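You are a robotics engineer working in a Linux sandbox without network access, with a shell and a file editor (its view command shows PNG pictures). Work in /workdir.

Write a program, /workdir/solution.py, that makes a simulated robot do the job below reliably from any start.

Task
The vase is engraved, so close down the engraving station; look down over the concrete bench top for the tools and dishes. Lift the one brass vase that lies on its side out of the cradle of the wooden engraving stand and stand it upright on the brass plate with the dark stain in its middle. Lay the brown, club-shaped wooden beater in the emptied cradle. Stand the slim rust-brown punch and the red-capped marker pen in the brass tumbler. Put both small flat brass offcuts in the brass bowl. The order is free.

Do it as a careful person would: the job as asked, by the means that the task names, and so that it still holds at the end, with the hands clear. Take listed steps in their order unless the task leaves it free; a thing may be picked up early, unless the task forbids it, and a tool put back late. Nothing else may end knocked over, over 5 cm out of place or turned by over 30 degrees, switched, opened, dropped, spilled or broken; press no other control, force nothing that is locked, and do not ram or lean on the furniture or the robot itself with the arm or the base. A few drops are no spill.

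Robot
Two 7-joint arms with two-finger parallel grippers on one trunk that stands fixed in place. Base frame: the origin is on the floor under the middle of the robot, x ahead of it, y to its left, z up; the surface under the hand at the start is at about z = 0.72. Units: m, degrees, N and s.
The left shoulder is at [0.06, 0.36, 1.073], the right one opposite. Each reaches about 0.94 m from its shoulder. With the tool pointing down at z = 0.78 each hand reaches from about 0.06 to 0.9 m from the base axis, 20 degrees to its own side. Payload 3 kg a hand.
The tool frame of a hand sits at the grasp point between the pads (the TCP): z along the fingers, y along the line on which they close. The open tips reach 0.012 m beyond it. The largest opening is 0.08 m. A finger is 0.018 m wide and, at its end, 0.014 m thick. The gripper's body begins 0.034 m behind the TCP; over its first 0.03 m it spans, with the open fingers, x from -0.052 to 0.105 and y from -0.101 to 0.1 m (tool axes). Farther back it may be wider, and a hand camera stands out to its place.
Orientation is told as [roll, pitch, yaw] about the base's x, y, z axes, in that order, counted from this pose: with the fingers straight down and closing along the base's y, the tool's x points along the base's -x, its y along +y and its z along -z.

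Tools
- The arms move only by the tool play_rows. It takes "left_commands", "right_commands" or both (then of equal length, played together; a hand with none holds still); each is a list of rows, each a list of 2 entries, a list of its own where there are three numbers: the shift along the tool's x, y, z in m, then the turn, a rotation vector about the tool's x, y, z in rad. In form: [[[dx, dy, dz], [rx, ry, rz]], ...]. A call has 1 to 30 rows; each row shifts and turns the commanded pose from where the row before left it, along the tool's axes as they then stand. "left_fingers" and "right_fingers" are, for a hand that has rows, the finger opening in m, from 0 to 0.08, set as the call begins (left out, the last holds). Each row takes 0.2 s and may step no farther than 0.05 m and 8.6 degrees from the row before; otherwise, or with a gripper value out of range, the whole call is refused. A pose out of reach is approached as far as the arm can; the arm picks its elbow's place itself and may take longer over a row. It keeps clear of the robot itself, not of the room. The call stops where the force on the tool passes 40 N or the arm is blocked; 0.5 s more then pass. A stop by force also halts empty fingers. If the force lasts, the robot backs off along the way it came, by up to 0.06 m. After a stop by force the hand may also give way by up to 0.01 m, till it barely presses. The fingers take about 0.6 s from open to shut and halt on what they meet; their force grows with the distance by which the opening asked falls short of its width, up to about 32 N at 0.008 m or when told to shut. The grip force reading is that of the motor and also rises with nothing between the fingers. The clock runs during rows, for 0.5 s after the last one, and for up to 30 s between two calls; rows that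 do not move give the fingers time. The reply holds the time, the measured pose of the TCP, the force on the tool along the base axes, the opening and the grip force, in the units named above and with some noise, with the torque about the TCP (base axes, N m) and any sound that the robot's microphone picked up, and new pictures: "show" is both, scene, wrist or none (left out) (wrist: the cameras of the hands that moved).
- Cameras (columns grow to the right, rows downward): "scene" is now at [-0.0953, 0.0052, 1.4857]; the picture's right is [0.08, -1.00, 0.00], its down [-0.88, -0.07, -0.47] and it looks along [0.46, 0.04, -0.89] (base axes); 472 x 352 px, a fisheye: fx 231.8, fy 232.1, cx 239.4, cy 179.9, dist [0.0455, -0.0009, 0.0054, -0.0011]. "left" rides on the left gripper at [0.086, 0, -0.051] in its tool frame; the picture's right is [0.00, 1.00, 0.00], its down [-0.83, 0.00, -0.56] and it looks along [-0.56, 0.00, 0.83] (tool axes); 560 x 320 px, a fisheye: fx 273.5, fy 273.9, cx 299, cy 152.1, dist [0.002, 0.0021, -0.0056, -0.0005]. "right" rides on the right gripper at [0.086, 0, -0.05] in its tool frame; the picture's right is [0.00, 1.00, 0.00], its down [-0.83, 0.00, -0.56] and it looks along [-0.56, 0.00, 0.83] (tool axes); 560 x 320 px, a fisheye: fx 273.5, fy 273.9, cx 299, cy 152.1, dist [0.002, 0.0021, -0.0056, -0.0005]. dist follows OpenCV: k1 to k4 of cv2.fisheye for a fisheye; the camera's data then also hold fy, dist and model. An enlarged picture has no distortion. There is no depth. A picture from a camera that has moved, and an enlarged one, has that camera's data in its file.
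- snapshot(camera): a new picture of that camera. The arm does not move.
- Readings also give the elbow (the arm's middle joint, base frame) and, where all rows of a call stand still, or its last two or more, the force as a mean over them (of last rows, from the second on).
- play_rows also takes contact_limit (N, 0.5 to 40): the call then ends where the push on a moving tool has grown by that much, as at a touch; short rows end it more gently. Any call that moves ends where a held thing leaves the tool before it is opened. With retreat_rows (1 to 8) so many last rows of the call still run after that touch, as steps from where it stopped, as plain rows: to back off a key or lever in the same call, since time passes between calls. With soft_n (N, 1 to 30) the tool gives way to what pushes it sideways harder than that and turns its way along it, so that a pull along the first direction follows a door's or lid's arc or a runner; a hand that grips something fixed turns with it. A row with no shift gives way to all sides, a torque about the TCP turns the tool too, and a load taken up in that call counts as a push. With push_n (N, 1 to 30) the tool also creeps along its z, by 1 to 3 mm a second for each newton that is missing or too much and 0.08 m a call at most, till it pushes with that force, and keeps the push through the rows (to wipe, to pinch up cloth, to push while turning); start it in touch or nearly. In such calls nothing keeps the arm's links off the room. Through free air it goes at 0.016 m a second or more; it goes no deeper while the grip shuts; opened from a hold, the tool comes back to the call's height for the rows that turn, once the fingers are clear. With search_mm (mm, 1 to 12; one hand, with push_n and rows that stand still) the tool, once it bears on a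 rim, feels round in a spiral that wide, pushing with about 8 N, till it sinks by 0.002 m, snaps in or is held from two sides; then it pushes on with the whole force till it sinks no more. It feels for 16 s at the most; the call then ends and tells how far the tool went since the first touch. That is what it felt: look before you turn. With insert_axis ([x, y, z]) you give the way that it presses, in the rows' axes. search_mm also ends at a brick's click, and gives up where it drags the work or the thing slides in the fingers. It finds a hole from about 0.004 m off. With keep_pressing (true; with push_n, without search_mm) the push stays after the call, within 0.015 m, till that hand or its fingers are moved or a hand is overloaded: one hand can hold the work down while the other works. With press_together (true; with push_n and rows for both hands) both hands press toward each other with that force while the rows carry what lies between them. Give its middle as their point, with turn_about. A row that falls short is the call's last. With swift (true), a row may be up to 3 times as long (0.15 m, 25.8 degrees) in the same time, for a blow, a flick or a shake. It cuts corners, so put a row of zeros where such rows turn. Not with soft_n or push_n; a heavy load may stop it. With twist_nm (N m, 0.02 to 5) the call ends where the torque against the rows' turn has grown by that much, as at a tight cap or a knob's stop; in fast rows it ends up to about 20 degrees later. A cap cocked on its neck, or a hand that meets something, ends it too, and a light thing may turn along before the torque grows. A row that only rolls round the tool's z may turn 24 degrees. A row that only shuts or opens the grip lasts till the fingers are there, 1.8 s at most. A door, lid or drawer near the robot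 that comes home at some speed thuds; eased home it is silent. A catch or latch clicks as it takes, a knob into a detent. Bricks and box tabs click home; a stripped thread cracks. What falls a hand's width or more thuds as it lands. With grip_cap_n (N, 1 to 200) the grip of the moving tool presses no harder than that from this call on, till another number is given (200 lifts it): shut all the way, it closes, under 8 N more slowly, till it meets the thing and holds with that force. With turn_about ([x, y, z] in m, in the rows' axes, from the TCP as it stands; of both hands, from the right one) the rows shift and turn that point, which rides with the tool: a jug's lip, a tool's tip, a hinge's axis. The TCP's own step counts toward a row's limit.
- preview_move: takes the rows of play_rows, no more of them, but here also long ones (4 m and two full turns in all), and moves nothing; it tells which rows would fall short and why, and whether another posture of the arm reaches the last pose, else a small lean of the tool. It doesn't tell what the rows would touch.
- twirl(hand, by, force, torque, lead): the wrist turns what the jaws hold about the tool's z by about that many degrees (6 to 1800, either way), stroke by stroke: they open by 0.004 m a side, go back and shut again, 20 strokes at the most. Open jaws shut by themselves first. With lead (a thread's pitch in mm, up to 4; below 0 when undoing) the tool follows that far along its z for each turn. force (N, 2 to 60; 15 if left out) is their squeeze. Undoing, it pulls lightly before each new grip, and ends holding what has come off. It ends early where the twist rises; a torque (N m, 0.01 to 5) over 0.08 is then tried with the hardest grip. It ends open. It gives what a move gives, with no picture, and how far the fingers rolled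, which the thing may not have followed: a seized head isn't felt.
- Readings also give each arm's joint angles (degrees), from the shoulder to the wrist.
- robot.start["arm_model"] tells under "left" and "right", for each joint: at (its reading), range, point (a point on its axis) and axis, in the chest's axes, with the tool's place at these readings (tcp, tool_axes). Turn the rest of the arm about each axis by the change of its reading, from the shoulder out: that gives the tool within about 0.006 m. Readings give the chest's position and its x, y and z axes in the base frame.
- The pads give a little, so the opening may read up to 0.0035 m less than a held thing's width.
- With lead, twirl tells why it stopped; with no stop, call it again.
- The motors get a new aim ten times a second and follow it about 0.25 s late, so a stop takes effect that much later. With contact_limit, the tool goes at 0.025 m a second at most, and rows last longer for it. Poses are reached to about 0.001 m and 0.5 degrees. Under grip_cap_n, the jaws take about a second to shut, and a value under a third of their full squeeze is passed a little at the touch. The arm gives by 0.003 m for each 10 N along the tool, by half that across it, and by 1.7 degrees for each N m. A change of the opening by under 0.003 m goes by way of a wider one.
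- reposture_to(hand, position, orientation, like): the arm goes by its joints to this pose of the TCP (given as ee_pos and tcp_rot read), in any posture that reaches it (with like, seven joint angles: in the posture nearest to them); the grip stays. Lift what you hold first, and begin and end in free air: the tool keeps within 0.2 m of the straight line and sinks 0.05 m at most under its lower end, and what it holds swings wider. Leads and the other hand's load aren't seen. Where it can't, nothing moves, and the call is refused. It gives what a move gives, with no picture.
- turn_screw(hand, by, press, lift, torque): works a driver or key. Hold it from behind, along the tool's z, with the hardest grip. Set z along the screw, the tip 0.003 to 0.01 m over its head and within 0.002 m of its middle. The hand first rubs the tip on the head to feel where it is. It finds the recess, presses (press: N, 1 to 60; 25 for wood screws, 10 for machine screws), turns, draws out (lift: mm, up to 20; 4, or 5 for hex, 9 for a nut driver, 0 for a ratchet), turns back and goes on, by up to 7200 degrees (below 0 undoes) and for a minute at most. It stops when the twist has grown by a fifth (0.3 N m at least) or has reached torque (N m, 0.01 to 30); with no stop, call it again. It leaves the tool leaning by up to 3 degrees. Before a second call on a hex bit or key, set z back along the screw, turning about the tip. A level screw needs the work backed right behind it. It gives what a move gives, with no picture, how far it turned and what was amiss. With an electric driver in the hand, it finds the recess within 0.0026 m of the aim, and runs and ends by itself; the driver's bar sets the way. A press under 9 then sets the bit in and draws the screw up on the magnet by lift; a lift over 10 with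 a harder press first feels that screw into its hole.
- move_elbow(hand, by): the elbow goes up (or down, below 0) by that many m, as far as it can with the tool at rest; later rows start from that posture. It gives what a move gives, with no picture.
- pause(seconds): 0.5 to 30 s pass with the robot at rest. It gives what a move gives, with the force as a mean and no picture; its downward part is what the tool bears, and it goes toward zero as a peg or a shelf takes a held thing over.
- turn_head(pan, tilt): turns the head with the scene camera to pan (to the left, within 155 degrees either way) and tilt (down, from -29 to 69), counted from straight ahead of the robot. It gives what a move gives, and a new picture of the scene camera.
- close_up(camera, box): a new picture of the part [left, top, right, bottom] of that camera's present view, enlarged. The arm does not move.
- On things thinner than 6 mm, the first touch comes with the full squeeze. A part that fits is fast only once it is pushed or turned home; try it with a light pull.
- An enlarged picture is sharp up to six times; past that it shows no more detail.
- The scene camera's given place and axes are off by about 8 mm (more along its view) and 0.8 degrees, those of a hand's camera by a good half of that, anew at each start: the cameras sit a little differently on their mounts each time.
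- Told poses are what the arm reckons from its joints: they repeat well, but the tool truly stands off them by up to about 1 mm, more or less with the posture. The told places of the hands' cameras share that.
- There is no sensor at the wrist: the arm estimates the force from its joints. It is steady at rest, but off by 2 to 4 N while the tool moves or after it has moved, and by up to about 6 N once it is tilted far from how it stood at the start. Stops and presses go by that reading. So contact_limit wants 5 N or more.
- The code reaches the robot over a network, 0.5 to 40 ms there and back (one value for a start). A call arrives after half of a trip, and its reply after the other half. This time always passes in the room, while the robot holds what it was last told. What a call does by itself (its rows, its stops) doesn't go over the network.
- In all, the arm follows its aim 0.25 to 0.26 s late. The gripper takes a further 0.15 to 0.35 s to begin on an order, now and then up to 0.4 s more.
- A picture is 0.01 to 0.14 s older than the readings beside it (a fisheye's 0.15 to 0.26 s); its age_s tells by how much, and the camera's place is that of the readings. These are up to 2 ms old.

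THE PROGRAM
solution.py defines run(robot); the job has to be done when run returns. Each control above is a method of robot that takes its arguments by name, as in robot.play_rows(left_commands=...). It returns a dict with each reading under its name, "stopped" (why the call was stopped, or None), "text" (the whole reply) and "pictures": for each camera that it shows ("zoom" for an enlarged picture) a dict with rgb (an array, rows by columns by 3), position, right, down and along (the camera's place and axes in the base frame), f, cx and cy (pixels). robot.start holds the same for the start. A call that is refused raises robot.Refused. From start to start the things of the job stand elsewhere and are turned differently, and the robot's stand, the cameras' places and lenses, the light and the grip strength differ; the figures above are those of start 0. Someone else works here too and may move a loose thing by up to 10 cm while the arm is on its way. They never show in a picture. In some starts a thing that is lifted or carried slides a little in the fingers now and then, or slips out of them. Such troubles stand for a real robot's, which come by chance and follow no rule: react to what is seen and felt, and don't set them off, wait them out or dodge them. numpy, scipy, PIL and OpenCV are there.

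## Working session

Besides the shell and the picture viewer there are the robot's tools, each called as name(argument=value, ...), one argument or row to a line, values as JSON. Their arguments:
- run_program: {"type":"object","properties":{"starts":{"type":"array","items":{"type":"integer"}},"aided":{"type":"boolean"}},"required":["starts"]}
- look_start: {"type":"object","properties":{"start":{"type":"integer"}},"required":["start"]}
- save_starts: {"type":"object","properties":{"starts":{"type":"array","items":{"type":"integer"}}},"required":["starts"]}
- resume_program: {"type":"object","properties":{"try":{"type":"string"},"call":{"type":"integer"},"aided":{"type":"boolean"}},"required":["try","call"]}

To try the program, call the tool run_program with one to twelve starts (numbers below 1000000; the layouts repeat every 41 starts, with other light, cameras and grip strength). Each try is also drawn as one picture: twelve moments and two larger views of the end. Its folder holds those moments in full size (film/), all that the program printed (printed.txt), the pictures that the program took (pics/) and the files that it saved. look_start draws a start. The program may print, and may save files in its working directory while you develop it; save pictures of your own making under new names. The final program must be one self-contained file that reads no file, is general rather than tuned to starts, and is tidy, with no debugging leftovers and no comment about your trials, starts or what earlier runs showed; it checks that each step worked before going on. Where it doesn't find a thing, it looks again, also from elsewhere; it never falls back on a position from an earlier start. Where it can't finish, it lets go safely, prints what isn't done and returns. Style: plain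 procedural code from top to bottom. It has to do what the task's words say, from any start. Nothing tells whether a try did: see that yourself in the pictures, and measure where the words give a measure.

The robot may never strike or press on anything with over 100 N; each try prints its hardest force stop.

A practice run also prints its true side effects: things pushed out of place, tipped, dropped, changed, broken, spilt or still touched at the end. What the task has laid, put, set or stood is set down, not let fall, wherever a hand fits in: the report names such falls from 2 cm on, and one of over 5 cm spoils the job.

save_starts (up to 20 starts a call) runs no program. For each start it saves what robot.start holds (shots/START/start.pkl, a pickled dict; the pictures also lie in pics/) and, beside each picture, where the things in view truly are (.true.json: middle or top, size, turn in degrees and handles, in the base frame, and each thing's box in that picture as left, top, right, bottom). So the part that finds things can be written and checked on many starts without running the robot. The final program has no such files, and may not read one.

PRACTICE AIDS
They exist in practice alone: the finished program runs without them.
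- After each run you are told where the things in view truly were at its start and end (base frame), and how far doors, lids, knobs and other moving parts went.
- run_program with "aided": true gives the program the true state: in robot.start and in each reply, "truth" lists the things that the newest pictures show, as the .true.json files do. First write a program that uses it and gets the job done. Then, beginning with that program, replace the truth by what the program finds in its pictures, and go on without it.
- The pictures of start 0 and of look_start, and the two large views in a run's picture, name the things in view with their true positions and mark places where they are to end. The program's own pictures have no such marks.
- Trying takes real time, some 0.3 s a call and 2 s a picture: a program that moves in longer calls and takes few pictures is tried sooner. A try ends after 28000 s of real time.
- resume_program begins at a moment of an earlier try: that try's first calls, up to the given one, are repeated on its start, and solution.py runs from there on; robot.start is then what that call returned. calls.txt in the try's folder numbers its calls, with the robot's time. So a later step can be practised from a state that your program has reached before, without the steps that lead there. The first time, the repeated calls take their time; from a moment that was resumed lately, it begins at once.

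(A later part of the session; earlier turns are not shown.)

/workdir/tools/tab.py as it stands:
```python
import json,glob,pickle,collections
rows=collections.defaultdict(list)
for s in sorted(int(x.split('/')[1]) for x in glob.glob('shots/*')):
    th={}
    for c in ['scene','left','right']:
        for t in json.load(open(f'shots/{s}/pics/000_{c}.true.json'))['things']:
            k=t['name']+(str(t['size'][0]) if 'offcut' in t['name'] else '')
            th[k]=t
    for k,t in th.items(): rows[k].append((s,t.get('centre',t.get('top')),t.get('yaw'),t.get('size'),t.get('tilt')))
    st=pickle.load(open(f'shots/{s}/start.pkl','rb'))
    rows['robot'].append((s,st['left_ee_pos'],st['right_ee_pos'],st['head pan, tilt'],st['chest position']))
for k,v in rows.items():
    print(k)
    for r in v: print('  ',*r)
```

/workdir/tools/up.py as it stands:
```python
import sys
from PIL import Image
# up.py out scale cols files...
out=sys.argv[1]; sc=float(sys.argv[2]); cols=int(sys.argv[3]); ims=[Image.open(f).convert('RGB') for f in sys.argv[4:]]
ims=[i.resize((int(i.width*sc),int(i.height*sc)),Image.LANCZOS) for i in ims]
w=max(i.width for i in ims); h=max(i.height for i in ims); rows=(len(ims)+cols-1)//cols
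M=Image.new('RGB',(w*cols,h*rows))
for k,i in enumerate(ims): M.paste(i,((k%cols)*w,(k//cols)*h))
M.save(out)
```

View /tmp/a.png

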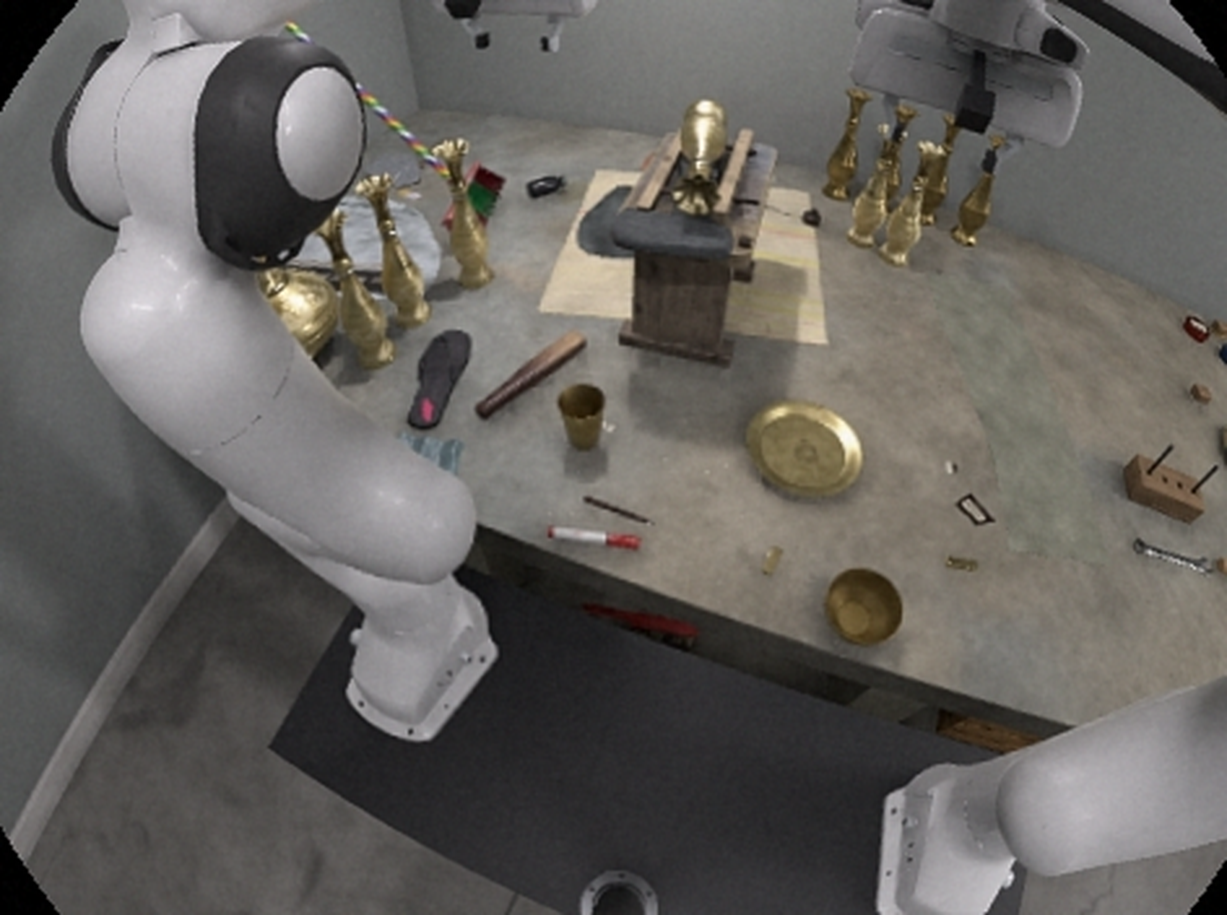

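View /tmp/b.png

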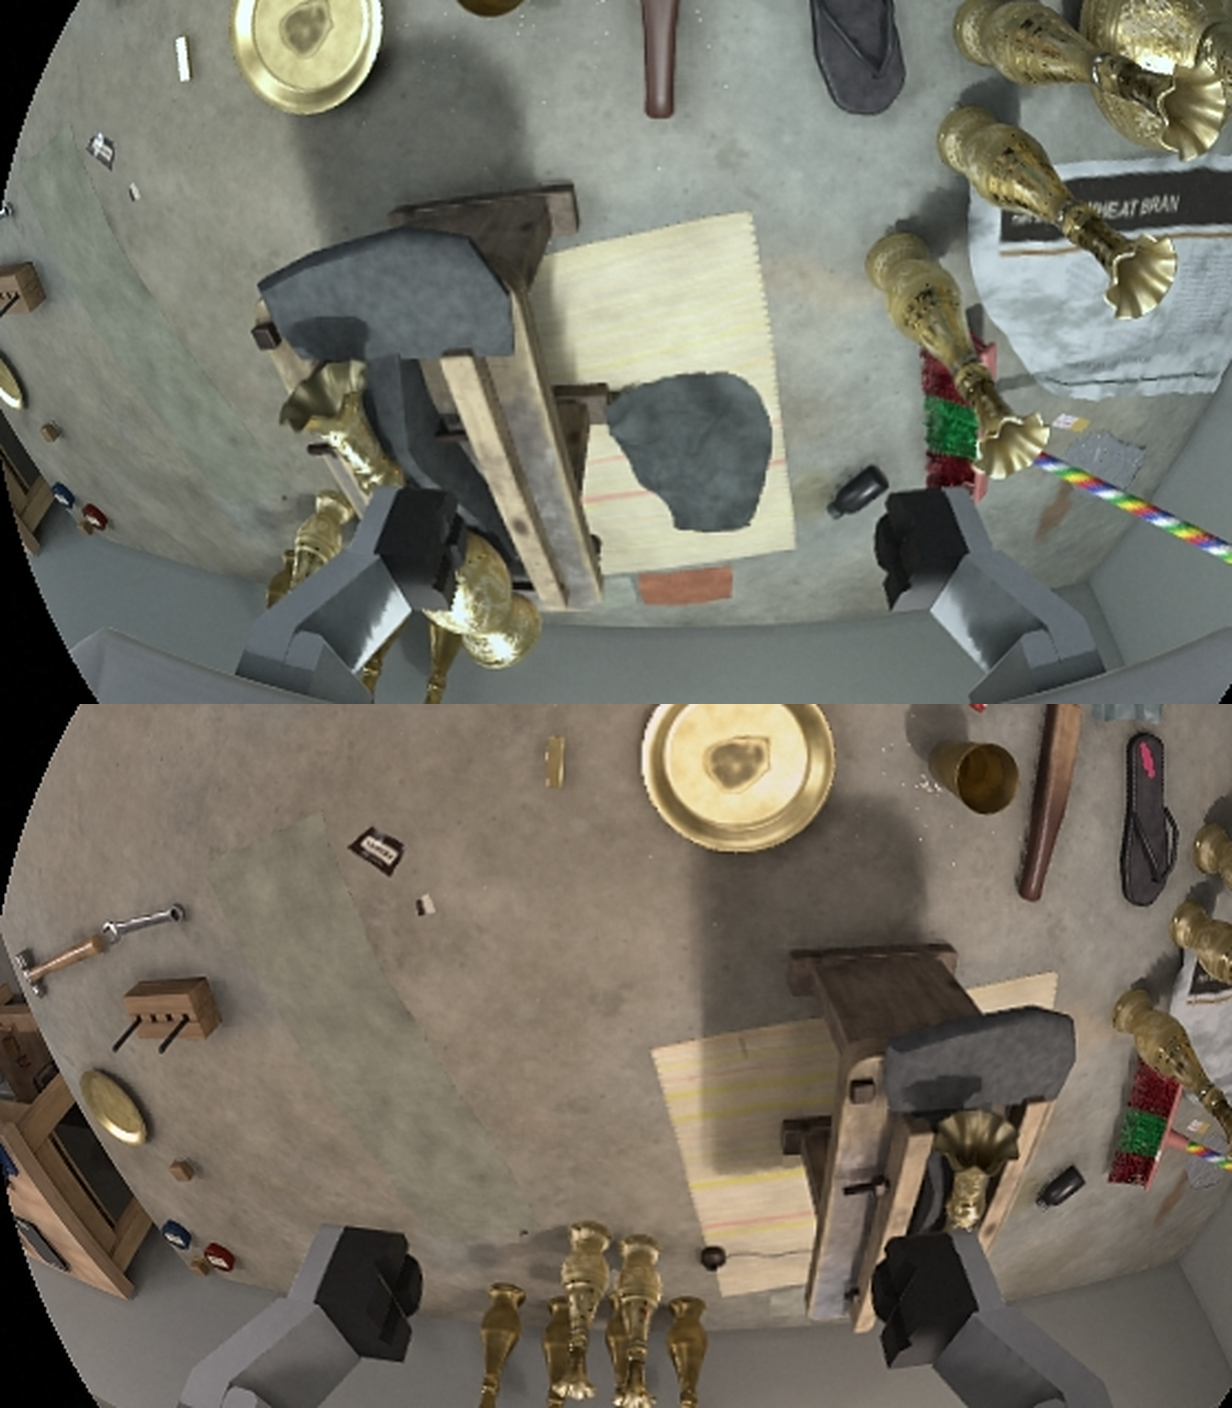

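```bash
cd /workdir; mkdir -p dev; cat > dev/base.py <<'E'
import numpy as np, cv2, pickle
from scipy.spatial.transform import Rotation as Rot
DOWN = np.diag([-1.0, 1.0, -1.0])
def rot(roll=0, pitch=0, yaw=0):
    return Rot.from_euler('xyz', [roll, pitch, yaw], degrees=True).as_matrix() @ DOWN
def rpy(R):
    return Rot.from_matrix(R @ DOWN).as_euler('xyz', degrees=True)
S = {}
def keep(r):
    S.update({k: v for k, v in r.items() if k != 'pictures'})
    return r
def pose(h):
    return np.array(S[h + '_ee_pos']), rot(*S[h + '_tcp_rot'])
def rows_to(p0, R0, p1, R1, step=0.04, turn=7.0):
    rv = Rot.from_matrix(R0.T @ R1).as_rotvec()
    n = max(1, int(np.ceil(max(np.linalg.norm(p1 - p0) / step, np.degrees(np.linalg.norm(rv)) / turn))))
    rows, R = [], R0
    for i in range(n):
        rows.append([(R.T @ (p1 - p0) / n).tolist(), (rv / n).tolist()])
        R = R @ Rot.from_rotvec(rv / n).as_matrix()
    return rows
def go(robot, h, p, R=None, step=0.04, turn=7.0, fingers=None, show=None, **kw):
    p0, R0 = pose(h)
    R = R0 if R is None else R
    rows = rows_to(p0, R0, np.array(p, float), R, step, turn)
    while rows:
        a = {h + '_commands': rows[:30]}
        rows = rows[30:]
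        if fingers is not None: a[h + '_fingers'] = fingers
        if show and not rows: a['show'] = show
        r = keep(robot.play_rows(**a, **kw))
        if r['stopped']: break
    q, Q = pose(h)
    print(h, 'go', np.round(p, 3), 'err', np.round(q - p, 4), round(np.degrees(Rot.from_matrix(Q.T @ R).magnitude()), 2), 'F', S[h + '_force'], 'T', S[h+'_wrist_torque'], 'w', S[h + '_width'], S[h+'_grip_force'], 'J', S[h + '_joint angles'], r['stopped'], 't', S['t'])
    return r
def grip(robot, h, w, n=4, **kw):
    r = keep(robot.play_rows(**{h + '_commands': [[[0, 0, 0], [0, 0, 0]]] * n, h + '_fingers': w}, **kw))
    print(h, 'grip', w, S[h + '_width'], S[h + '_grip_force'], 'F', S[h + '_force'], r['stopped'])
    return r
def truth(r, name):
    return [t for t in r['truth'] if t['name'] == name]
def look_R(d, yaw=0):
    """tool pose whose camera looks along the base direction d"""
    d = np.array(d, float) / np.linalg.norm(d)
    right = np.array([-np.sin(np.radians(yaw)), np.cos(np.radians(yaw)), 0.0])
    right -= d * (right @ d); right /= np.linalg.norm(right)
    down = np.cross(d, right)
    C = np.array([[0, 1, 0], [-0.8266, 0, -0.5627], [-0.5627, 0, 0.8266]]).T
    return np.array([right, down, d]).T @ C.T
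CAM = np.array([0.086, 0, -0.0505])
def cam_go(robot, h, eye, target, yaw=0):
    R = look_R(np.array(target) - np.array(eye), yaw)
    go(robot, h, np.array(eye) - R @ CAM, R)
    keep(robot.pause(seconds=0.5))
    return robot.snapshot(camera=h)
E
cat > dev/e1.py <<'E'
def run(robot):
    keep(robot.start)
    print(type(robot.start.get('truth')), str(robot.start.get('truth'))[:300])
    v = np.array([0.827, 0.16, 1.067]); a = np.array([np.cos(np.radians(13)), np.sin(np.radians(13)), 0]); n = np.array([-a[1], a[0], 0])
    r = keep(robot.turn_head(pan=0, tilt=50)); print(r['text'][-600:]); print(r.keys())
    r = robot.close_up(camera='scene', box=[140, 130, 380, 290]); print(r['text']); print({k: (x.shape if k == 'rgb' else x) for k, x in r['pictures']['zoom'].items()})
    r = robot.close_up(camera='scene', box=[170, 30, 270, 130]); print({k: (x.shape if k == 'rgb' else x) for k, x in r['pictures']['zoom'].items()})
    go(robot, 'right', [0.35, -0.35, 1.2])
    r = cam_go(robot, 'left', v + [0, 0, 0.30] - 0.06 * a, v, 13); print(r['text'])
    r = robot.close_up(camera='left', box=[160, 0, 440, 320]); print({k: (x.shape if k == 'rgb' else x) for k, x in r['pictures']['zoom'].items()})
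    cam_go(robot, 'left', v + [0, 0, 0.22] + 0.2 * n, v, -77)
    robot.close_up(camera='left', box=[150, 50, 450, 250])
    cam_go(robot, 'left', [0.42, 0.25, 1.12], [0.42, 0.25, 0.72], 0)
    robot.close_up(camera='left', box=[160, 0, 440, 280])
    cam_go(robot, 'right', [0.40, -0.2, 1.12], [0.40, -0.2, 0.72], 0)
    robot.close_up(camera='right', box=[160, 0, 440, 280])
    r = robot.preview_move(right_commands=[[[0.5, 0, 0], [0, 0, 0]], [[0, 0, 0], [0, 1.5, 0]], [[0,0,-1],[0,0,0]]]); print(r)
E
cat dev/base.py dev/e1.py > solution.py
```

```text
(no output)
```

run_program(
  starts=[0],
  aided=true,
)

```text
start 0: the program ran to its end; ended at 16 s after 21 calls; force stops 0; side effects: none; picture: runs/005_start0/film.png
truly, at the start (base frame, m): unfinished brass vase middle [0.827, 0.16, 1.067], turned -77.0 degrees; tarnished brass plate middle [0.475, -0.037, 0.73], turned 80.0 degrees; wooden beater middle [0.48, 0.34, 0.736], turned 0.0 degrees; stand cradle top [0.827, 0.16, 1.03], turned -77.0 degrees; marker pen middle [0.329, 0.256, 0.729], turned 152.0 degrees; brass tumbler middle [0.456, 0.202, 0.768], turned 91.0 degrees; engraving stand middle [0.832, 0.157, 0.889], turned -90.0 degrees; engraving punch middle [0.341, 0.107, 0.724], turned -91.0 degrees; brass offcut middle [0.329, -0.059, 0.724], turned 61.0 degrees; brass bowl middle [0.302, -0.323, 0.745], turned -10.0 degrees; brass offcut middle [0.477, -0.228, 0.724], turned 175.0 degrees; rail nut middle [0.784, 0.08, 1.019], turned to 0.0 degrees (shut 0.0, open 1440.0)
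truly, at the end (base frame, m): unfinished brass vase middle [0.827, 0.16, 1.067], turned -77.0 degrees; tarnished brass plate middle [0.475, -0.037, 0.73], turned 80.0 degrees; wooden beater middle [0.48, 0.34, 0.736], turned 0.0 degrees; marker pen middle [0.329, 0.256, 0.729], turned 152.0 degrees; brass tumbler middle [0.456, 0.202, 0.768], turned 91.0 degrees; engraving stand middle [0.832, 0.157, 0.889], turned -90.0 degrees; engraving punch middle [0.341, 0.107, 0.724], turned -91.0 degrees; brass offcut middle [0.329, -0.059, 0.724], turned 61.0 degrees; brass bowl middle [0.302, -0.323, 0.745], turned -10.0 degrees; brass offcut middle [0.477, -0.228, 0.724], turned 175.0 degrees; crumpled grey film middle [0.309, 0.448, 0.726], its own corners [[0.266, 0.526, 0.72], [0.271, 0.367, 0.724], [0.362, 0.394, 0.722], [0.341, 0.51, 0.731]], 100% lying open; rubber slipper middle [0.477, 0.52, 0.746], turned -72.0 degrees; empty sachet middle [0.562, -0.447, 0.721], its own corners [[0.562, -0.409, 0.722], [0.555, -0.49, 0.721], [0.599, -0.439, 0.72], [0.599, -0.439, 0.72]], 100% lying open; torn sachet corner middle [0.638, -0.4, 0.721], its own corners [[0.623, -0.392, 0.721], [0.632, -0.411, 0.72], [0.65, -0.411, 0.721], [0.646, -0.387, 0.721]], 100% lying open
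truly, parts that move: rail nut turns from 0 (shut) to 1440 (open) degrees: 0 at the start, 0 to 0 on the way, 0 at the end; washer slides from 0 (shut) to 6 (open) mm: -0 at the start, -0 to -0 on the way, -0 at the end; rail nut turns from 0 (shut) to 1440 (open) degrees: 0 at the start, 0 to 0 on the way, 0 at the end; rail nut turns from 0 (shut) to 1440 (open) degrees: 0 at the start, 0 to 0 on the way, 0 at the end
27, 0.16, 1.067], 'size': [0.082, 0.082, 0.302], 'yaw': -77.0, 'tilt': 91, 'foot_top_z': [1.012, 1.121]}, {'name': 'tarnished brass plate', 'centre': [0.475, -0.037, 0.73], 'size': [0.2, 0.195, 0.02], 'yaw': 80.0, 'tilt': 0, 'foot_top_z': [0.72, 0.74]}, {'name': 'wooden beater', 'centre': [0.48, 0.34, 0.736], 'size': [0.25, 0.037, 0.032], 'yaw': 0.0, 'tilt': 0, 'foot_top_z': [0.72, 0.752]}, {'name': 'marker pen', 'centre': [0.329, 0.256, 0.729], 'size': [0.135, 0.02, 0.018], 'yaw': 152.0, 'tilt': 0, 'foot_top_z': [0.72, 0.738]}, {'name': 'brass tumbler', 'centre': [0.456, 0.202, 0.768], 'size': [0.074, 0.074, 0.095], 'yaw': 91.0, 'tilt': 0, 'foot_top_z': [0.72, 0.815]}, {'name': 'engraving stand', 'centre': [0.832, 0.157, 0.889], 'size': [0.253, 0.459, 0.335], 'yaw': -90.0, 'tilt': 1, 'foot_top_z': [0.719, 1.059]}, {'name': 'engraving punch', 'centre': [0.341, 0.107, 0.724], 'size': [0.01, 0.01, 0.115], 'yaw': -91.0, 'tilt': 89, 'foot_top_z': [0.719, 0.73]}, {'name': 'brass offcut', 'centre': [0.329, -0.059, 0.724], 'size': [0.045, 0.016, 0.008], 'yaw': 61.0, 'tilt': 0, 'foot_top_z': [0.72, 0.728]}, {'name': 'brass bowl', 'centre': [0.302, -0.323, 0.745], 'size': [0.114, 0.114, 0.05], 'yaw': -10.0, 'tilt': 0, 'foot_top_z': [0.72, 0.77]}, {'name': 'brass offcut', 'centre': [0.477, -0.228, 0.724], 'size': [0.055, 0.016, 0.008], 'yaw': 175.0, 'tilt': 0, 'foot_top_z':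 [0.72, 0.728]}, {'name': 'crumpled grey film', 'centre': [0.309, 0.448, 0.726], 'corners': [[0.362, 0.394, 0.722], [0.341, 0.51, 0.731], [0.266, 0.526, 0.72], [0.271, 0.367, 0.724]], 'top_z': 0.732, 'own_corners': [[0.266, 0.526, 0.72], [0.271, 0.367, 0.724], [0.362, 0.394, 0.722], [0.341, 0.51, 0.731]], 'lies_open': 1.0}, {'name': 'rubber slipper', 'centre': [0.477, 0.52, 0.746], 'size': [0.089, 0.247, 0.052], 'yaw': -72.0, 'tilt': 0, 'foot_top_z': [0.72, 0.772]}, {'name': 'empty sachet', 'centre': [0.562, -0.447, 0.721], 'corners': [[0.599, -0.439, 0.72], [0.562, -0.409, 0.722], [0.533, -0.452, 0.72], [0.555, -0.49, 0.721]], 'top_z': 0.722, 'own_corners': [[0.562, -0.409, 0.722], [0.555, -0.49, 0.721], [0.599, -0.439, 0.72], [0.599, -0.439, 0.72]], 'lies_open': 1.0}, {'name': 'torn sachet corner', 'centre': [0.638, -0.4, 0.721], 'corners': [[0.65, -0.411, 0.721], [0.646, -0.387, 0.721], [0.623, -0.392, 0.721], [0.632, -0.411, 0.72]], 'top_z': 0.723, 'own_corners': [[0.623, -0.392, 0.721], [0.632, -0.411, 0.72], [0.65, -0.411, 0.721], [0.646, -0.387, 0.721]], 'lies_open': 1.0}], 'pictures': {}}
```

```bash
cd /workdir/runs/005_start0; ls . pics; cut -c1-520 printed.txt | grep -v "^left_\|^right_\|^chest"; head -8 calls.txt | cut -c1-200
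```

```text
.:
calls.txt
film
film.png
pics
printed.txt
solution.py

pics:
000_left.json
000_left.png
000_right.json
000_right.png
000_scene.json
000_scene.png
001_scene.json
001_scene.png
002_zoom.json
002_zoom.png
003_zoom.json
003_zoom.png
008_left.json
008_left.png
009_zoom.json
009_zoom.png
012_left.json
012_left.png
013_zoom.json
013_zoom.png
017_left.json
017_left.png
018_zoom.json
018_zoom.png
021_right.json
021_right.png
022_zoom.json
022_zoom.png
<class 'list'> [{'name': 'unfinished brass vase', 'centre': [0.827, 0.16, 1.067], 'size': [0.082, 0.082, 0.302], 'yaw': -77.0, 'tilt': 91, 'foot_top_z': [1.012, 1.121]}, {'name': 'tarnished brass plate', 'centre': [0.475, -0.037, 0.73], 'size': [0.2, 0.195, 0.02], 'yaw': 80.0, 'tilt': 0, 'foot_top_z': [0.72, 0.74]
 -0.2]
head pan, tilt: [0.0, 50.0]
dict_keys(['stopped', 'text', 't', 'left_ee_pos', 'left_tcp_rot', 'left_force', 'left_wrist_torque', 'left_width', 'left_grip_force', 'left_joint angles', 'left_elbow', 'right_ee_pos', 'right_tcp_rot', 'right_force', 'right_wrist_torque', 'right_width', 'right_grip_force', 'right_joint angles', 'right_elbow', 'chest position', 'chest axes', 'head pan, tilt', 'truth', 'pictures'])
1.67 times; it has an f, cx and cy of its own
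{'position': array([-0.0803,  0.    ,  1.502 ]), 'right': array([ 1.e-04, -1.e+00,  0.e+00]), 'down': array([-7.663e-01, -1.000e-04, -6.425e-01]), 'along': array([ 6.425e-01,  1.000e-04, -7.663e-01]), 'f': 386.4, 'cx': 187.9, 'cy': 172.1, 'age_s': 0.206, 'rgb': (472, 472, 3)}
{'position': array([-0.0803,  0.    ,  1.502 ]), 'right': array([ 1.e-04, -1.e+00,  0.e+00]), 'down': array([-7.663e-01, -1.000e-04, -6.425e-01]), 'along': array([ 6.425e-01,  1.000e-04, -7.663e-01]), 'f': 874.3, 'cx': 323.5, 'cy': 662.5, 'age_s': 0.216, 'rgb': (472, 472, 3)}
right go [ 0.35 -0.35  1.2 ] err [-0.0005  0.0001 -0.0004] 0.17 F [-0.2, 0.7, 1.3] T [0.06, -0.12, 0.11] w 0.0799 0.0 J [13.3, -49.9, -7.5, 141.9, -5.6, 87.7, 8.6] None t 3.3
left go [0.827 0.16  1.287] err [-0.145   0.0956 -0.0098] 13.72 F [0.3, 0.6, 0.2] T [0.0, 0.02, 0.13] w 0.0799 0.0 J [7.3, 38.2, 2.4, 28.7, 2.3, 123.5, 16.6] None t 5.2
taken
{'position': array([0.6069, 0.247 , 1.3444]), 'right': array([-0.1078,  0.9942, -0.0075]), 'down': array([0.9132, 0.102 , 0.3944]), 'along': array([ 0.3929,  0.0356, -0.9189]), 'f': 377.9, 'cx': 277.6, 'cy': 261.6, 'age_s': 0.226, 'rgb': (560, 560, 3)}
left go [0.803 0.265 1.249] err [-0.1135 -0.008   0.0245] 78.57 F [0.7, 0.2, 0.9] T [-0.16, 0.18, -0.02] w 0.0799 0.0 J [7.1, 40.6, 3.0, 25.3, 1.6, 123.5, 10.3] None t 7.2
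left go [0.463 0.25  1.03 ] err [-0.0003  0.0004 -0.0002] 0.34 F [1.0, 0.7, 1.2] T [-0.07, 0.12, 0.08] w 0.0799 0.1 J [5.9, 1.0, 6.0, 121.6, 6.6, 90.7, 10.1] None t 10.9
right go [ 0.443 -0.2    1.03 ] err [ 0.0005 -0.0013  0.0006] 0.14 F [-1.1, -0.2, 0.5] T [0.0, -0.09, 0.23] w 0.0799 0.0 J [20.0, 0.0, -2.4, 122.9, 9.8, 89.9, 14.8] None t 14.6
{'stopped': None, 'text': 'right hand would fall short: row 3 (row 3: joint 1, 2 at its end (1 is at the shoulder); short by 0.371 m and 0.0 degrees; no clear posture reaches the last pose from here)', 'right hand would fall short': 'row 3 (row 3: joint 1, 2 at its end (1 is at the shoulder); short by 0.371 m and 0.0 degrees; no clear posture reaches the last pose from here)', 'truth': [{'name': 'unfinished brass vase', 'centre': [0.827, 0.16, 1.067], 'size': [0.082, 0.082, 0.302], 'yaw': -77.0, 'tilt': 91, 'foot_t
1 1.2 s turn_head
2 1.2 s close_up
3 1.2 s close_up
4 3.3 s play_rows
5 5.2 s play_rows
6 6.2 s pause
7 6.2 s snapshot
8 6.3 s close_up
```

```bash
cd /workdir/runs/005_start0/pics; python3 /workdir/tools/up.py /tmp/a.png 1.2 2 009_zoom.png 003_zoom.png 018_zoom.png 022_zoom.png
```

```text
(no output)
```

View /tmp/a.png

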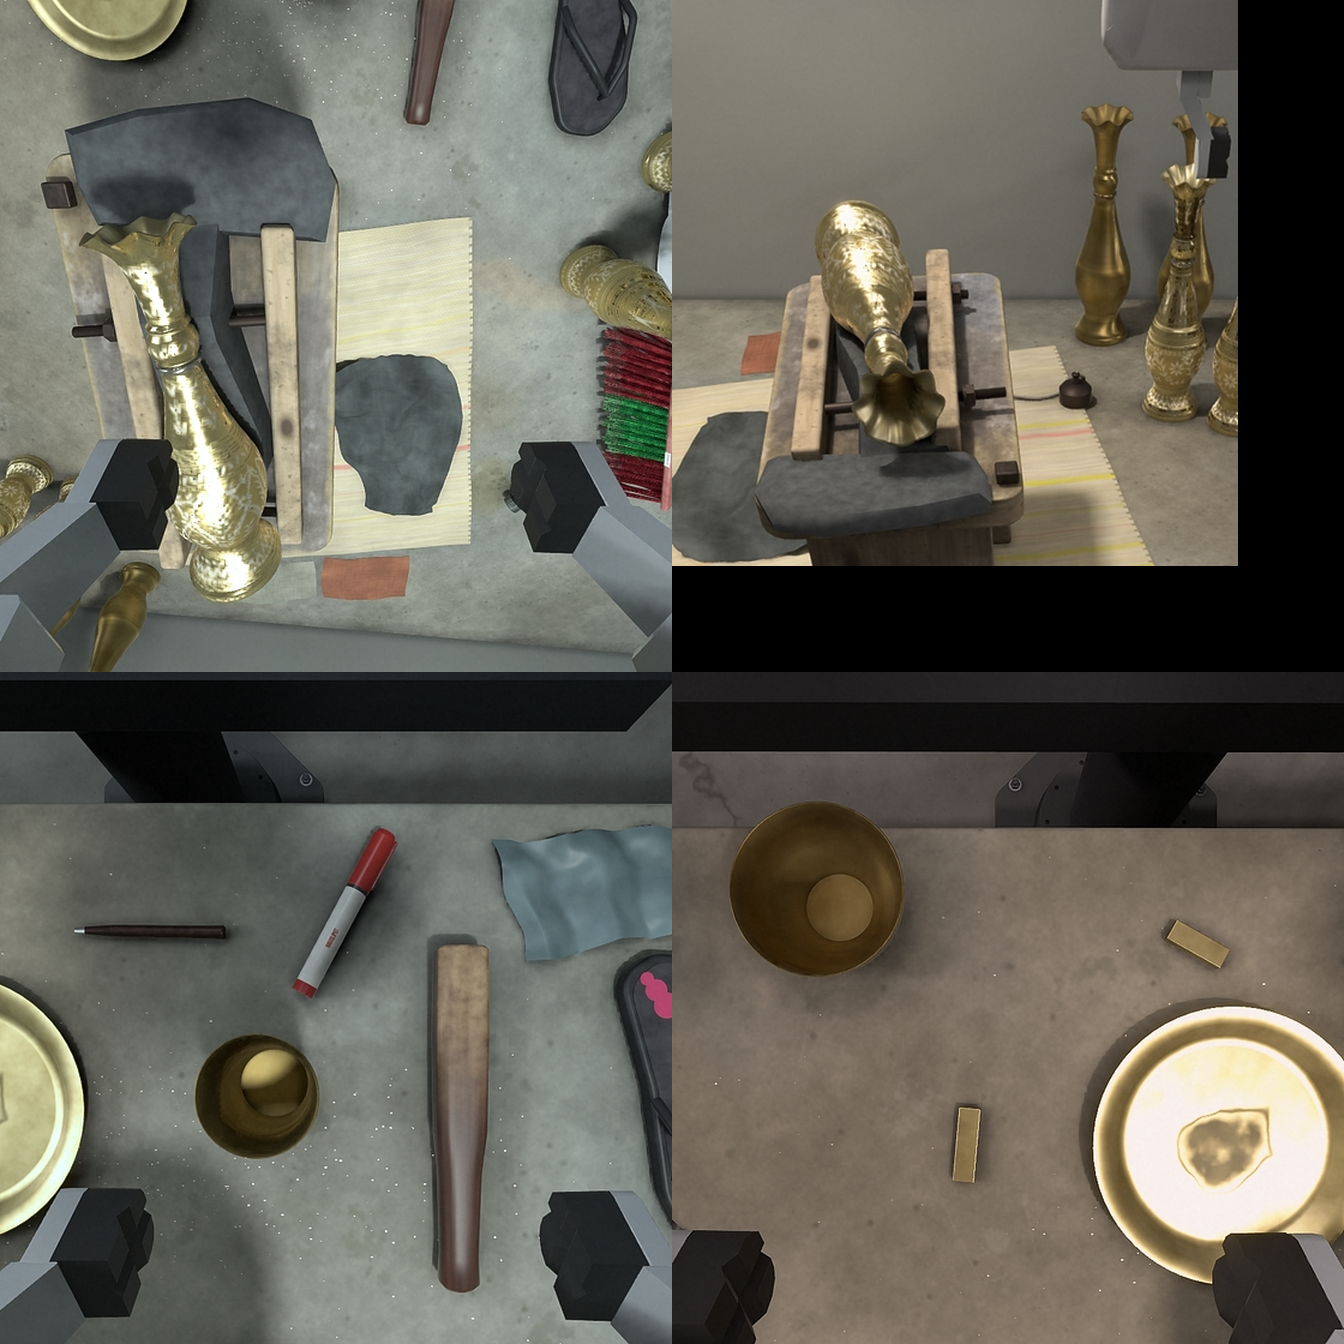

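```bash
cd /workdir; cat > tools/cam.py <<'E'
import json, numpy as np, cv2
from PIL import Image
def load(f):
    f=f.replace('.png','').replace('.json','')
    p={k:(np.array(v) if isinstance(v,list) else v) for k,v in json.load(open(f+'.json')).items()}
    p['rgb']=np.array(Image.open(f+'.png').convert('RGB')); return p
def project(p,P):
    d=np.asarray(P,float)-p['position']; x,y,z=d@p['right'],d@p['down'],d@p['along']
    if 'dist' in p:
        r=np.hypot(x,y); t=np.arctan2(r,z); k=p['dist']
        s=t*(1+k[0]*t**2+k[1]*t**4+k[2]*t**6+k[3]*t**8)/np.maximum(r,1e-9)
    else: s=1/np.maximum(z,1e-6)
    return np.stack([p['cx']+p['f']*x*s,p['cy']+p.get('fy',p['f'])*y*s],-1)
def plane(p,o,u,v,us,vs):
    U,V=np.meshgrid(us,vs); P=np.array(o)+U[...,None]*np.array(u)+V[...,None]*np.array(v)
    m=project(p,P).astype(np.float32)
    return cv2.remap(p['rgb'],m[...,0],m[...,1],cv2.INTER_CUBIC)
def grid(im,us,vs,step=0.02):
    im=im.copy()
    for t in np.arange(np.ceil(min(us)/step),max(us)/step)*step:
        c=int(np.argmin(abs(us-t))); im[::4,c]=(0,255,255); cv2.putText(im,'%d'%round(t*1000),(c+2,10),0,0.35,(255,255,0))
    for t in np.arange(np.ceil(min(vs)/step),max(vs)/step)*step:
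        c=int(np.argmin(abs(vs-t))); im[c,::4]=(0,255,255); cv2.putText(im,'%d'%round(t*1000),(2,c-2),0,0.35,(255,255,0))
    return im
E
cat > /tmp/m.py <<'E'
import sys; sys.path.insert(0,'/workdir/tools')
from cam import *
v=np.array([0.827,0.16,1.067]); a=np.array([np.cos(np.radians(13)),np.sin(np.radians(13)),0])
out=[]
for f in ['009_zoom','013_zoom']:
    p=load('/workdir/runs/005_start0/pics/'+f)
    d=p['position']-v; d-=a*(d@a); n=np.cross(d,a); n/=np.linalg.norm(n); print(d,n)
    us=np.arange(-0.22,0.2,0.00033); vs=np.arange(-0.08,0.08,0.00033)
    out.append(grid(plane(p,v,a,n,us,vs),us,vs))
Image.fromarray(np.vstack(out)).save('/tmp/a.png')
E
python3 /tmp/m.py
```

```text
[-0.03020686  0.13084029  0.2774    ] [-0.20247571  0.87701866 -0.43570846]
[-0.03218783  0.13942082  0.2726    ] [-0.19917926  0.86274017 -0.46476556]
```

View /tmp/a.png

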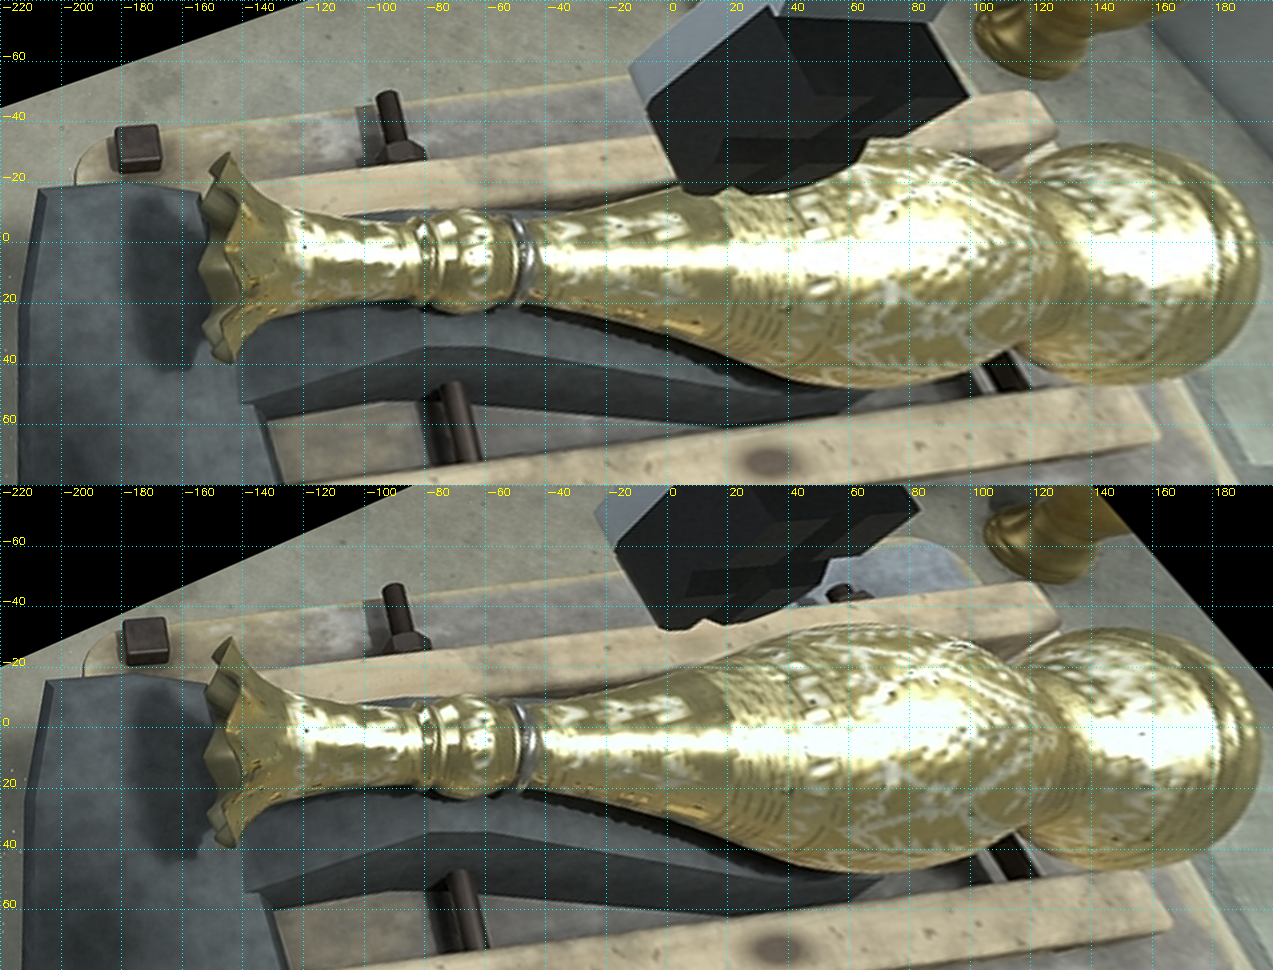

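```bash
cd /workdir
cat > dev/e2.py <<'E'
def run(robot):
    keep(robot.start)
    go(robot, 'right', [0.45, -0.15, 1.1], rot(0,0,0))
    go(robot, 'left', [0.45, 0.3, 1.15])
    cam_go(robot, 'left', [0.45, 0.27, 1.13], [0.45, -0.15, 1.13], -90)
    robot.close_up(camera='left', box=[200, 60, 400, 260])
    pickle.dump(dict(S), open('hand1.pkl','wb'))
    go(robot, 'right', [0.45, -0.15, 1.1], rot(0,0,-90))
    robot.close_up(camera='left', box=[200, 60, 400, 260])
    pickle.dump(dict(S), open('hand2.pkl','wb'))
    go(robot, 'right', [0.35, -0.35, 1.2], rot(0,0,0))
    v = np.array([0.827, 0.16, 1.067]); a = np.array([np.cos(np.radians(13)), np.sin(np.radians(13)), 0]); n = np.array([-a[1], a[0], 0])
    go(robot, 'left', [0.5, 0.2, 1.2], rot(0,0,13))
    g = v - 0.045 * a + [0,0,0.003]
    go(robot, 'left', g + [0,0,0.07], rot(0,0,13), fingers=0.06)
    go(robot, 'left', g, contact_limit=6)
    keep(robot.pause(seconds=1)); print(S['left_force'], S['left_wrist_torque'])
    r = grip(robot, 'left', 0, show='both'); print(truth(r, 'unfinished brass vase'))
    for dz in (0.01, 0.03, 0.06):
        go(robot, 'left', g + [0,0,dz], step=0.005)
        r = keep(robot.pause(seconds=1)); print(S['left_force'], S['left_wrist_torque'])
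        r = robot.snapshot(camera='left'); print(truth(r, 'unfinished brass vase'))
E
cat dev/base.py dev/e2.py > solution.py
```

```text
(no output)
```

run_program(
  starts=[0],
  aided=true,
)

```text
start 0: the program ran to its end; ended at 36 s after 23 calls; force stops 0; side effects: vase work is still touched; picture: runs/006_start0/film.png
truly, at the start (base frame, m): unfinished brass vase middle [0.827, 0.16, 1.067], turned -77.0 degrees; tarnished brass plate middle [0.475, -0.037, 0.73], turned 80.0 degrees; wooden beater middle [0.48, 0.34, 0.736], turned 0.0 degrees; stand cradle top [0.827, 0.16, 1.03], turned -77.0 degrees; marker pen middle [0.329, 0.256, 0.729], turned 152.0 degrees; brass tumbler middle [0.456, 0.202, 0.768], turned 91.0 degrees; engraving stand middle [0.832, 0.157, 0.889], turned -90.0 degrees; engraving punch middle [0.341, 0.107, 0.724], turned -91.0 degrees; brass offcut middle [0.329, -0.059, 0.724], turned 61.0 degrees; brass bowl middle [0.302, -0.323, 0.745], turned -10.0 degrees; brass offcut middle [0.477, -0.228, 0.724], turned 175.0 degrees; rail nut middle [0.784, 0.08, 1.019], turned to 0.0 degrees (shut 0.0, open 1440.0)
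truly, at the end (base frame, m): unfinished brass vase middle [0.825, 0.16, 1.114], turned -74.0 degrees; tarnished brass plate middle [0.475, -0.037, 0.73], turned 80.0 degrees; wooden beater middle [0.48, 0.34, 0.736], turned 0.0 degrees; stand cradle top [0.827, 0.16, 1.03], turned -77.0 degrees; marker pen middle [0.329, 0.256, 0.729], turned 152.0 degrees; brass tumbler middle [0.456, 0.202, 0.768], turned 91.0 degrees; engraving stand middle [0.832, 0.157, 0.889], turned -90.0 degrees; engraving punch middle [0.341, 0.107, 0.724], turned -91.0 degrees; brass offcut middle [0.329, -0.059, 0.724], turned 61.0 degrees; brass bowl middle [0.302, -0.323, 0.745], turned -10.0 degrees; brass offcut middle [0.477, -0.228, 0.724], turned 175.0 degrees; washer middle [0.783, 0.085, 1.019], slid to -0.0 (shut 0.0, open 0.006); rail nut middle [0.784, 0.08, 1.019], turned to 0.0 degrees (shut 0.0, open 1440.0)
truly, parts that move: rail nut turns from 0 (shut) to 1440 (open) degrees: 0 at the start, 0 to 0 on the way, 0 at the end; washer slides from 0 (shut) to 6 (open) mm: -0 at the start, -0 to -0 on the way, -0 at the end
 F [0.5, 0.3, 0.1] T [-0.12, 0.28, 0.04] w 0.0799 0.0 J [7.0, -29.9, 1.5, 136.6, 0.8, 73.1, 8.2] None t 3.2
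left go [0.45  0.18  1.173] err [0.0004 0.     0.0005] 0.45 F [2.9, -0.4, -0.9] T [-0.29, 0.53, -0.16] w 0.0799 0.1 J [52.8, -39.0, -39.3, 144.7, 36.6, 54.7, -92.3] None t 6.7
right go [ 0.45 -0.15  1.1 ] err [ 0.     -0.0001 -0.0003] 0.28 F [-0.5, -0.8, 1.2] T [0.1, -0.09, 0.07] w 0.0799 0.0 J [6.9, -20.5, 19.6, 134.7, 7.3, 65.1, 112.2] None t 10.9
right go [ 0.35 -0.35  1.2 ] err [ 0.0001  0.0006 -0.0013] 0.44 F [-0.4, -0.1, 0.4] T [0.02, -0.13, 0.03] w 0.0799 0.0 J [21.5, -50.8, -12.8, 141.7, -9.6, 88.4, 13.3] None t 14.0
left go [0.5 0.2 1.2] err [-0.0003  0.0003  0.0003] 0.65 F [0.5, -0.3, -1.1] T [-0.02, 0.16, 0.1] w 0.0799 0.1 J [11.7, -17.2, 7.0, 118.1, 2.5, 78.7, 31.3] None t 17.9
left go [0.783 0.15  1.14 ] err [-0.0006 -0.002   0.0002] 0.24 F [0.2, -0.6, 0.8] T [0.12, 0.03, -0.06] w 0.0601 0.1 J [14.5, 52.9, 6.4, 27.0, -5.3, 100.1, 30.2] None t 20.3
left go [0.783 0.15  1.07 ] err [-0.0005  0.0003 -0.0013] 0.22 F [0.3, -0.4, -0.5] T [-0.08, -0.01, -0.04] w 0.0601 0.1 J [12.3, 42.3, 6.9, 56.4, -4.8, 81.7, 31.0] None t 23.6
[0.3, -0.4, -0.8] [-0.08, 0.0, -0.04]
left grip 0 0.0313 31.9 F [-0.9, -1.3, -0.7] None
[{'name': 'unfinished brass vase', 'centre': [0.827, 0.16, 1.067], 'size': [0.082, 0.082, 0.302], 'yaw': -77.0, 'tilt': 91, 'foot_top_z': [1.013, 1.121]}]
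left go [0.783 0.15  1.08 ] err [ 0.0006  0.0004 -0.0017] 0.24 F [0.9, 0.0, -4.7] T [0.03, 0.18, 0.08] w 0.0306 31.8 J [12.5, 43.0, 6.8, 53.8, -4.8, 83.6, 30.9] None t 28.0
[1.0, 0.2, -3.9] [-0.01, 0.08, 0.05]
[{'name': 'unfinished brass vase', 'centre': [0.828, 0.16, 1.072], 'size': [0.082, 0.082, 0.302], 'yaw': -76.0, 'tilt': 87, 'foot_top_z': [1.014, 1.131]}]
left go [0.783 0.15  1.1  ] err [-0.001  -0.0012  0.0017] 0.32 F [-0.8, -0.3, -4.3] T [-0.07, 0.37, 0.11] w 0.031 32.2 J [12.8, 44.1, 6.8, 48.5, -4.6, 88.0, 30.8] None t 31.0
[-1.8, -1.6, -3.5] [-0.01, 0.35, 0.12]
[{'name': 'unfinished brass vase', 'centre': [0.825, 0.158, 1.089], 'size': [0.082, 0.082, 0.302], 'yaw': -74.0, 'tilt': 80, 'foot_top_z': [1.011, 1.166]}]
left go [0.783 0.15  1.13 ] err [-0.0006  0.0011 -0.0011] 0.14 F [0.1, 0.2, -6.7] T [-0.19, 0.47, 0.11] w 0.031 32.7 J [13.5, 47.7, 6.5, 38.0, -4.8, 94.8, 30.4] None t 34.3
[0.5, 0.1, -6.6] [-0.19, 0.52, 0.12]
[{'name': 'unfinished brass vase', 'centre': [0.825, 0.16, 1.114], 'size': [0.082, 0.082, 0.302], 'yaw': -74.0, 'tilt': 78, 'foot_top_z': [1.032, 1.196]}]
```

```bash
cd /workdir/runs/006_start0; ls . pics film | tr '\n' ' '; cat > /tmp/m.py <<'E'
import sys,glob; sys.path.insert(0,'/workdir/tools')
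from cam import *
z=sorted(glob.glob('/workdir/runs/006_start0/pics/*zoom.png'))
out=[]
for f in z[:2]:
    p=load(f)
    us=np.arange(-0.15,0.15,0.0005); vs=np.arange(-0.19,0.04,0.0005)
    out.append(grid(plane(p,[0.45,-0.15,1.1],[-1,0,0],[0,0,-1],us,vs),us,vs))
Image.fromarray(np.hstack(out)).save('/tmp/a.png')
E
python3 /tmp/m.py
```

```text
.: calls.txt film film.png hand1.pkl hand2.pkl pics printed.txt solution.py  film: 00_0s.png 01_7s.png 02_7s.png 03_14s.png 04_14s.png 05_20s.png 06_20s.png 07_27s.png 08_27s.png 09_32s.png 10_32s.png 11_36s.png  pics: 000_left.json 000_left.png 000_right.json 000_right.png 000_scene.json 000_scene.png 006_left.json 006_left.png 007_zoom.json 007_zoom.png 009_zoom.json 009_zoom.png 017_left.json 017_left.png 017_scene.json 017_scene.png 020_left.json 020_left.png 024_left.json 024_left.png 027_left.json 027_left.png 
```

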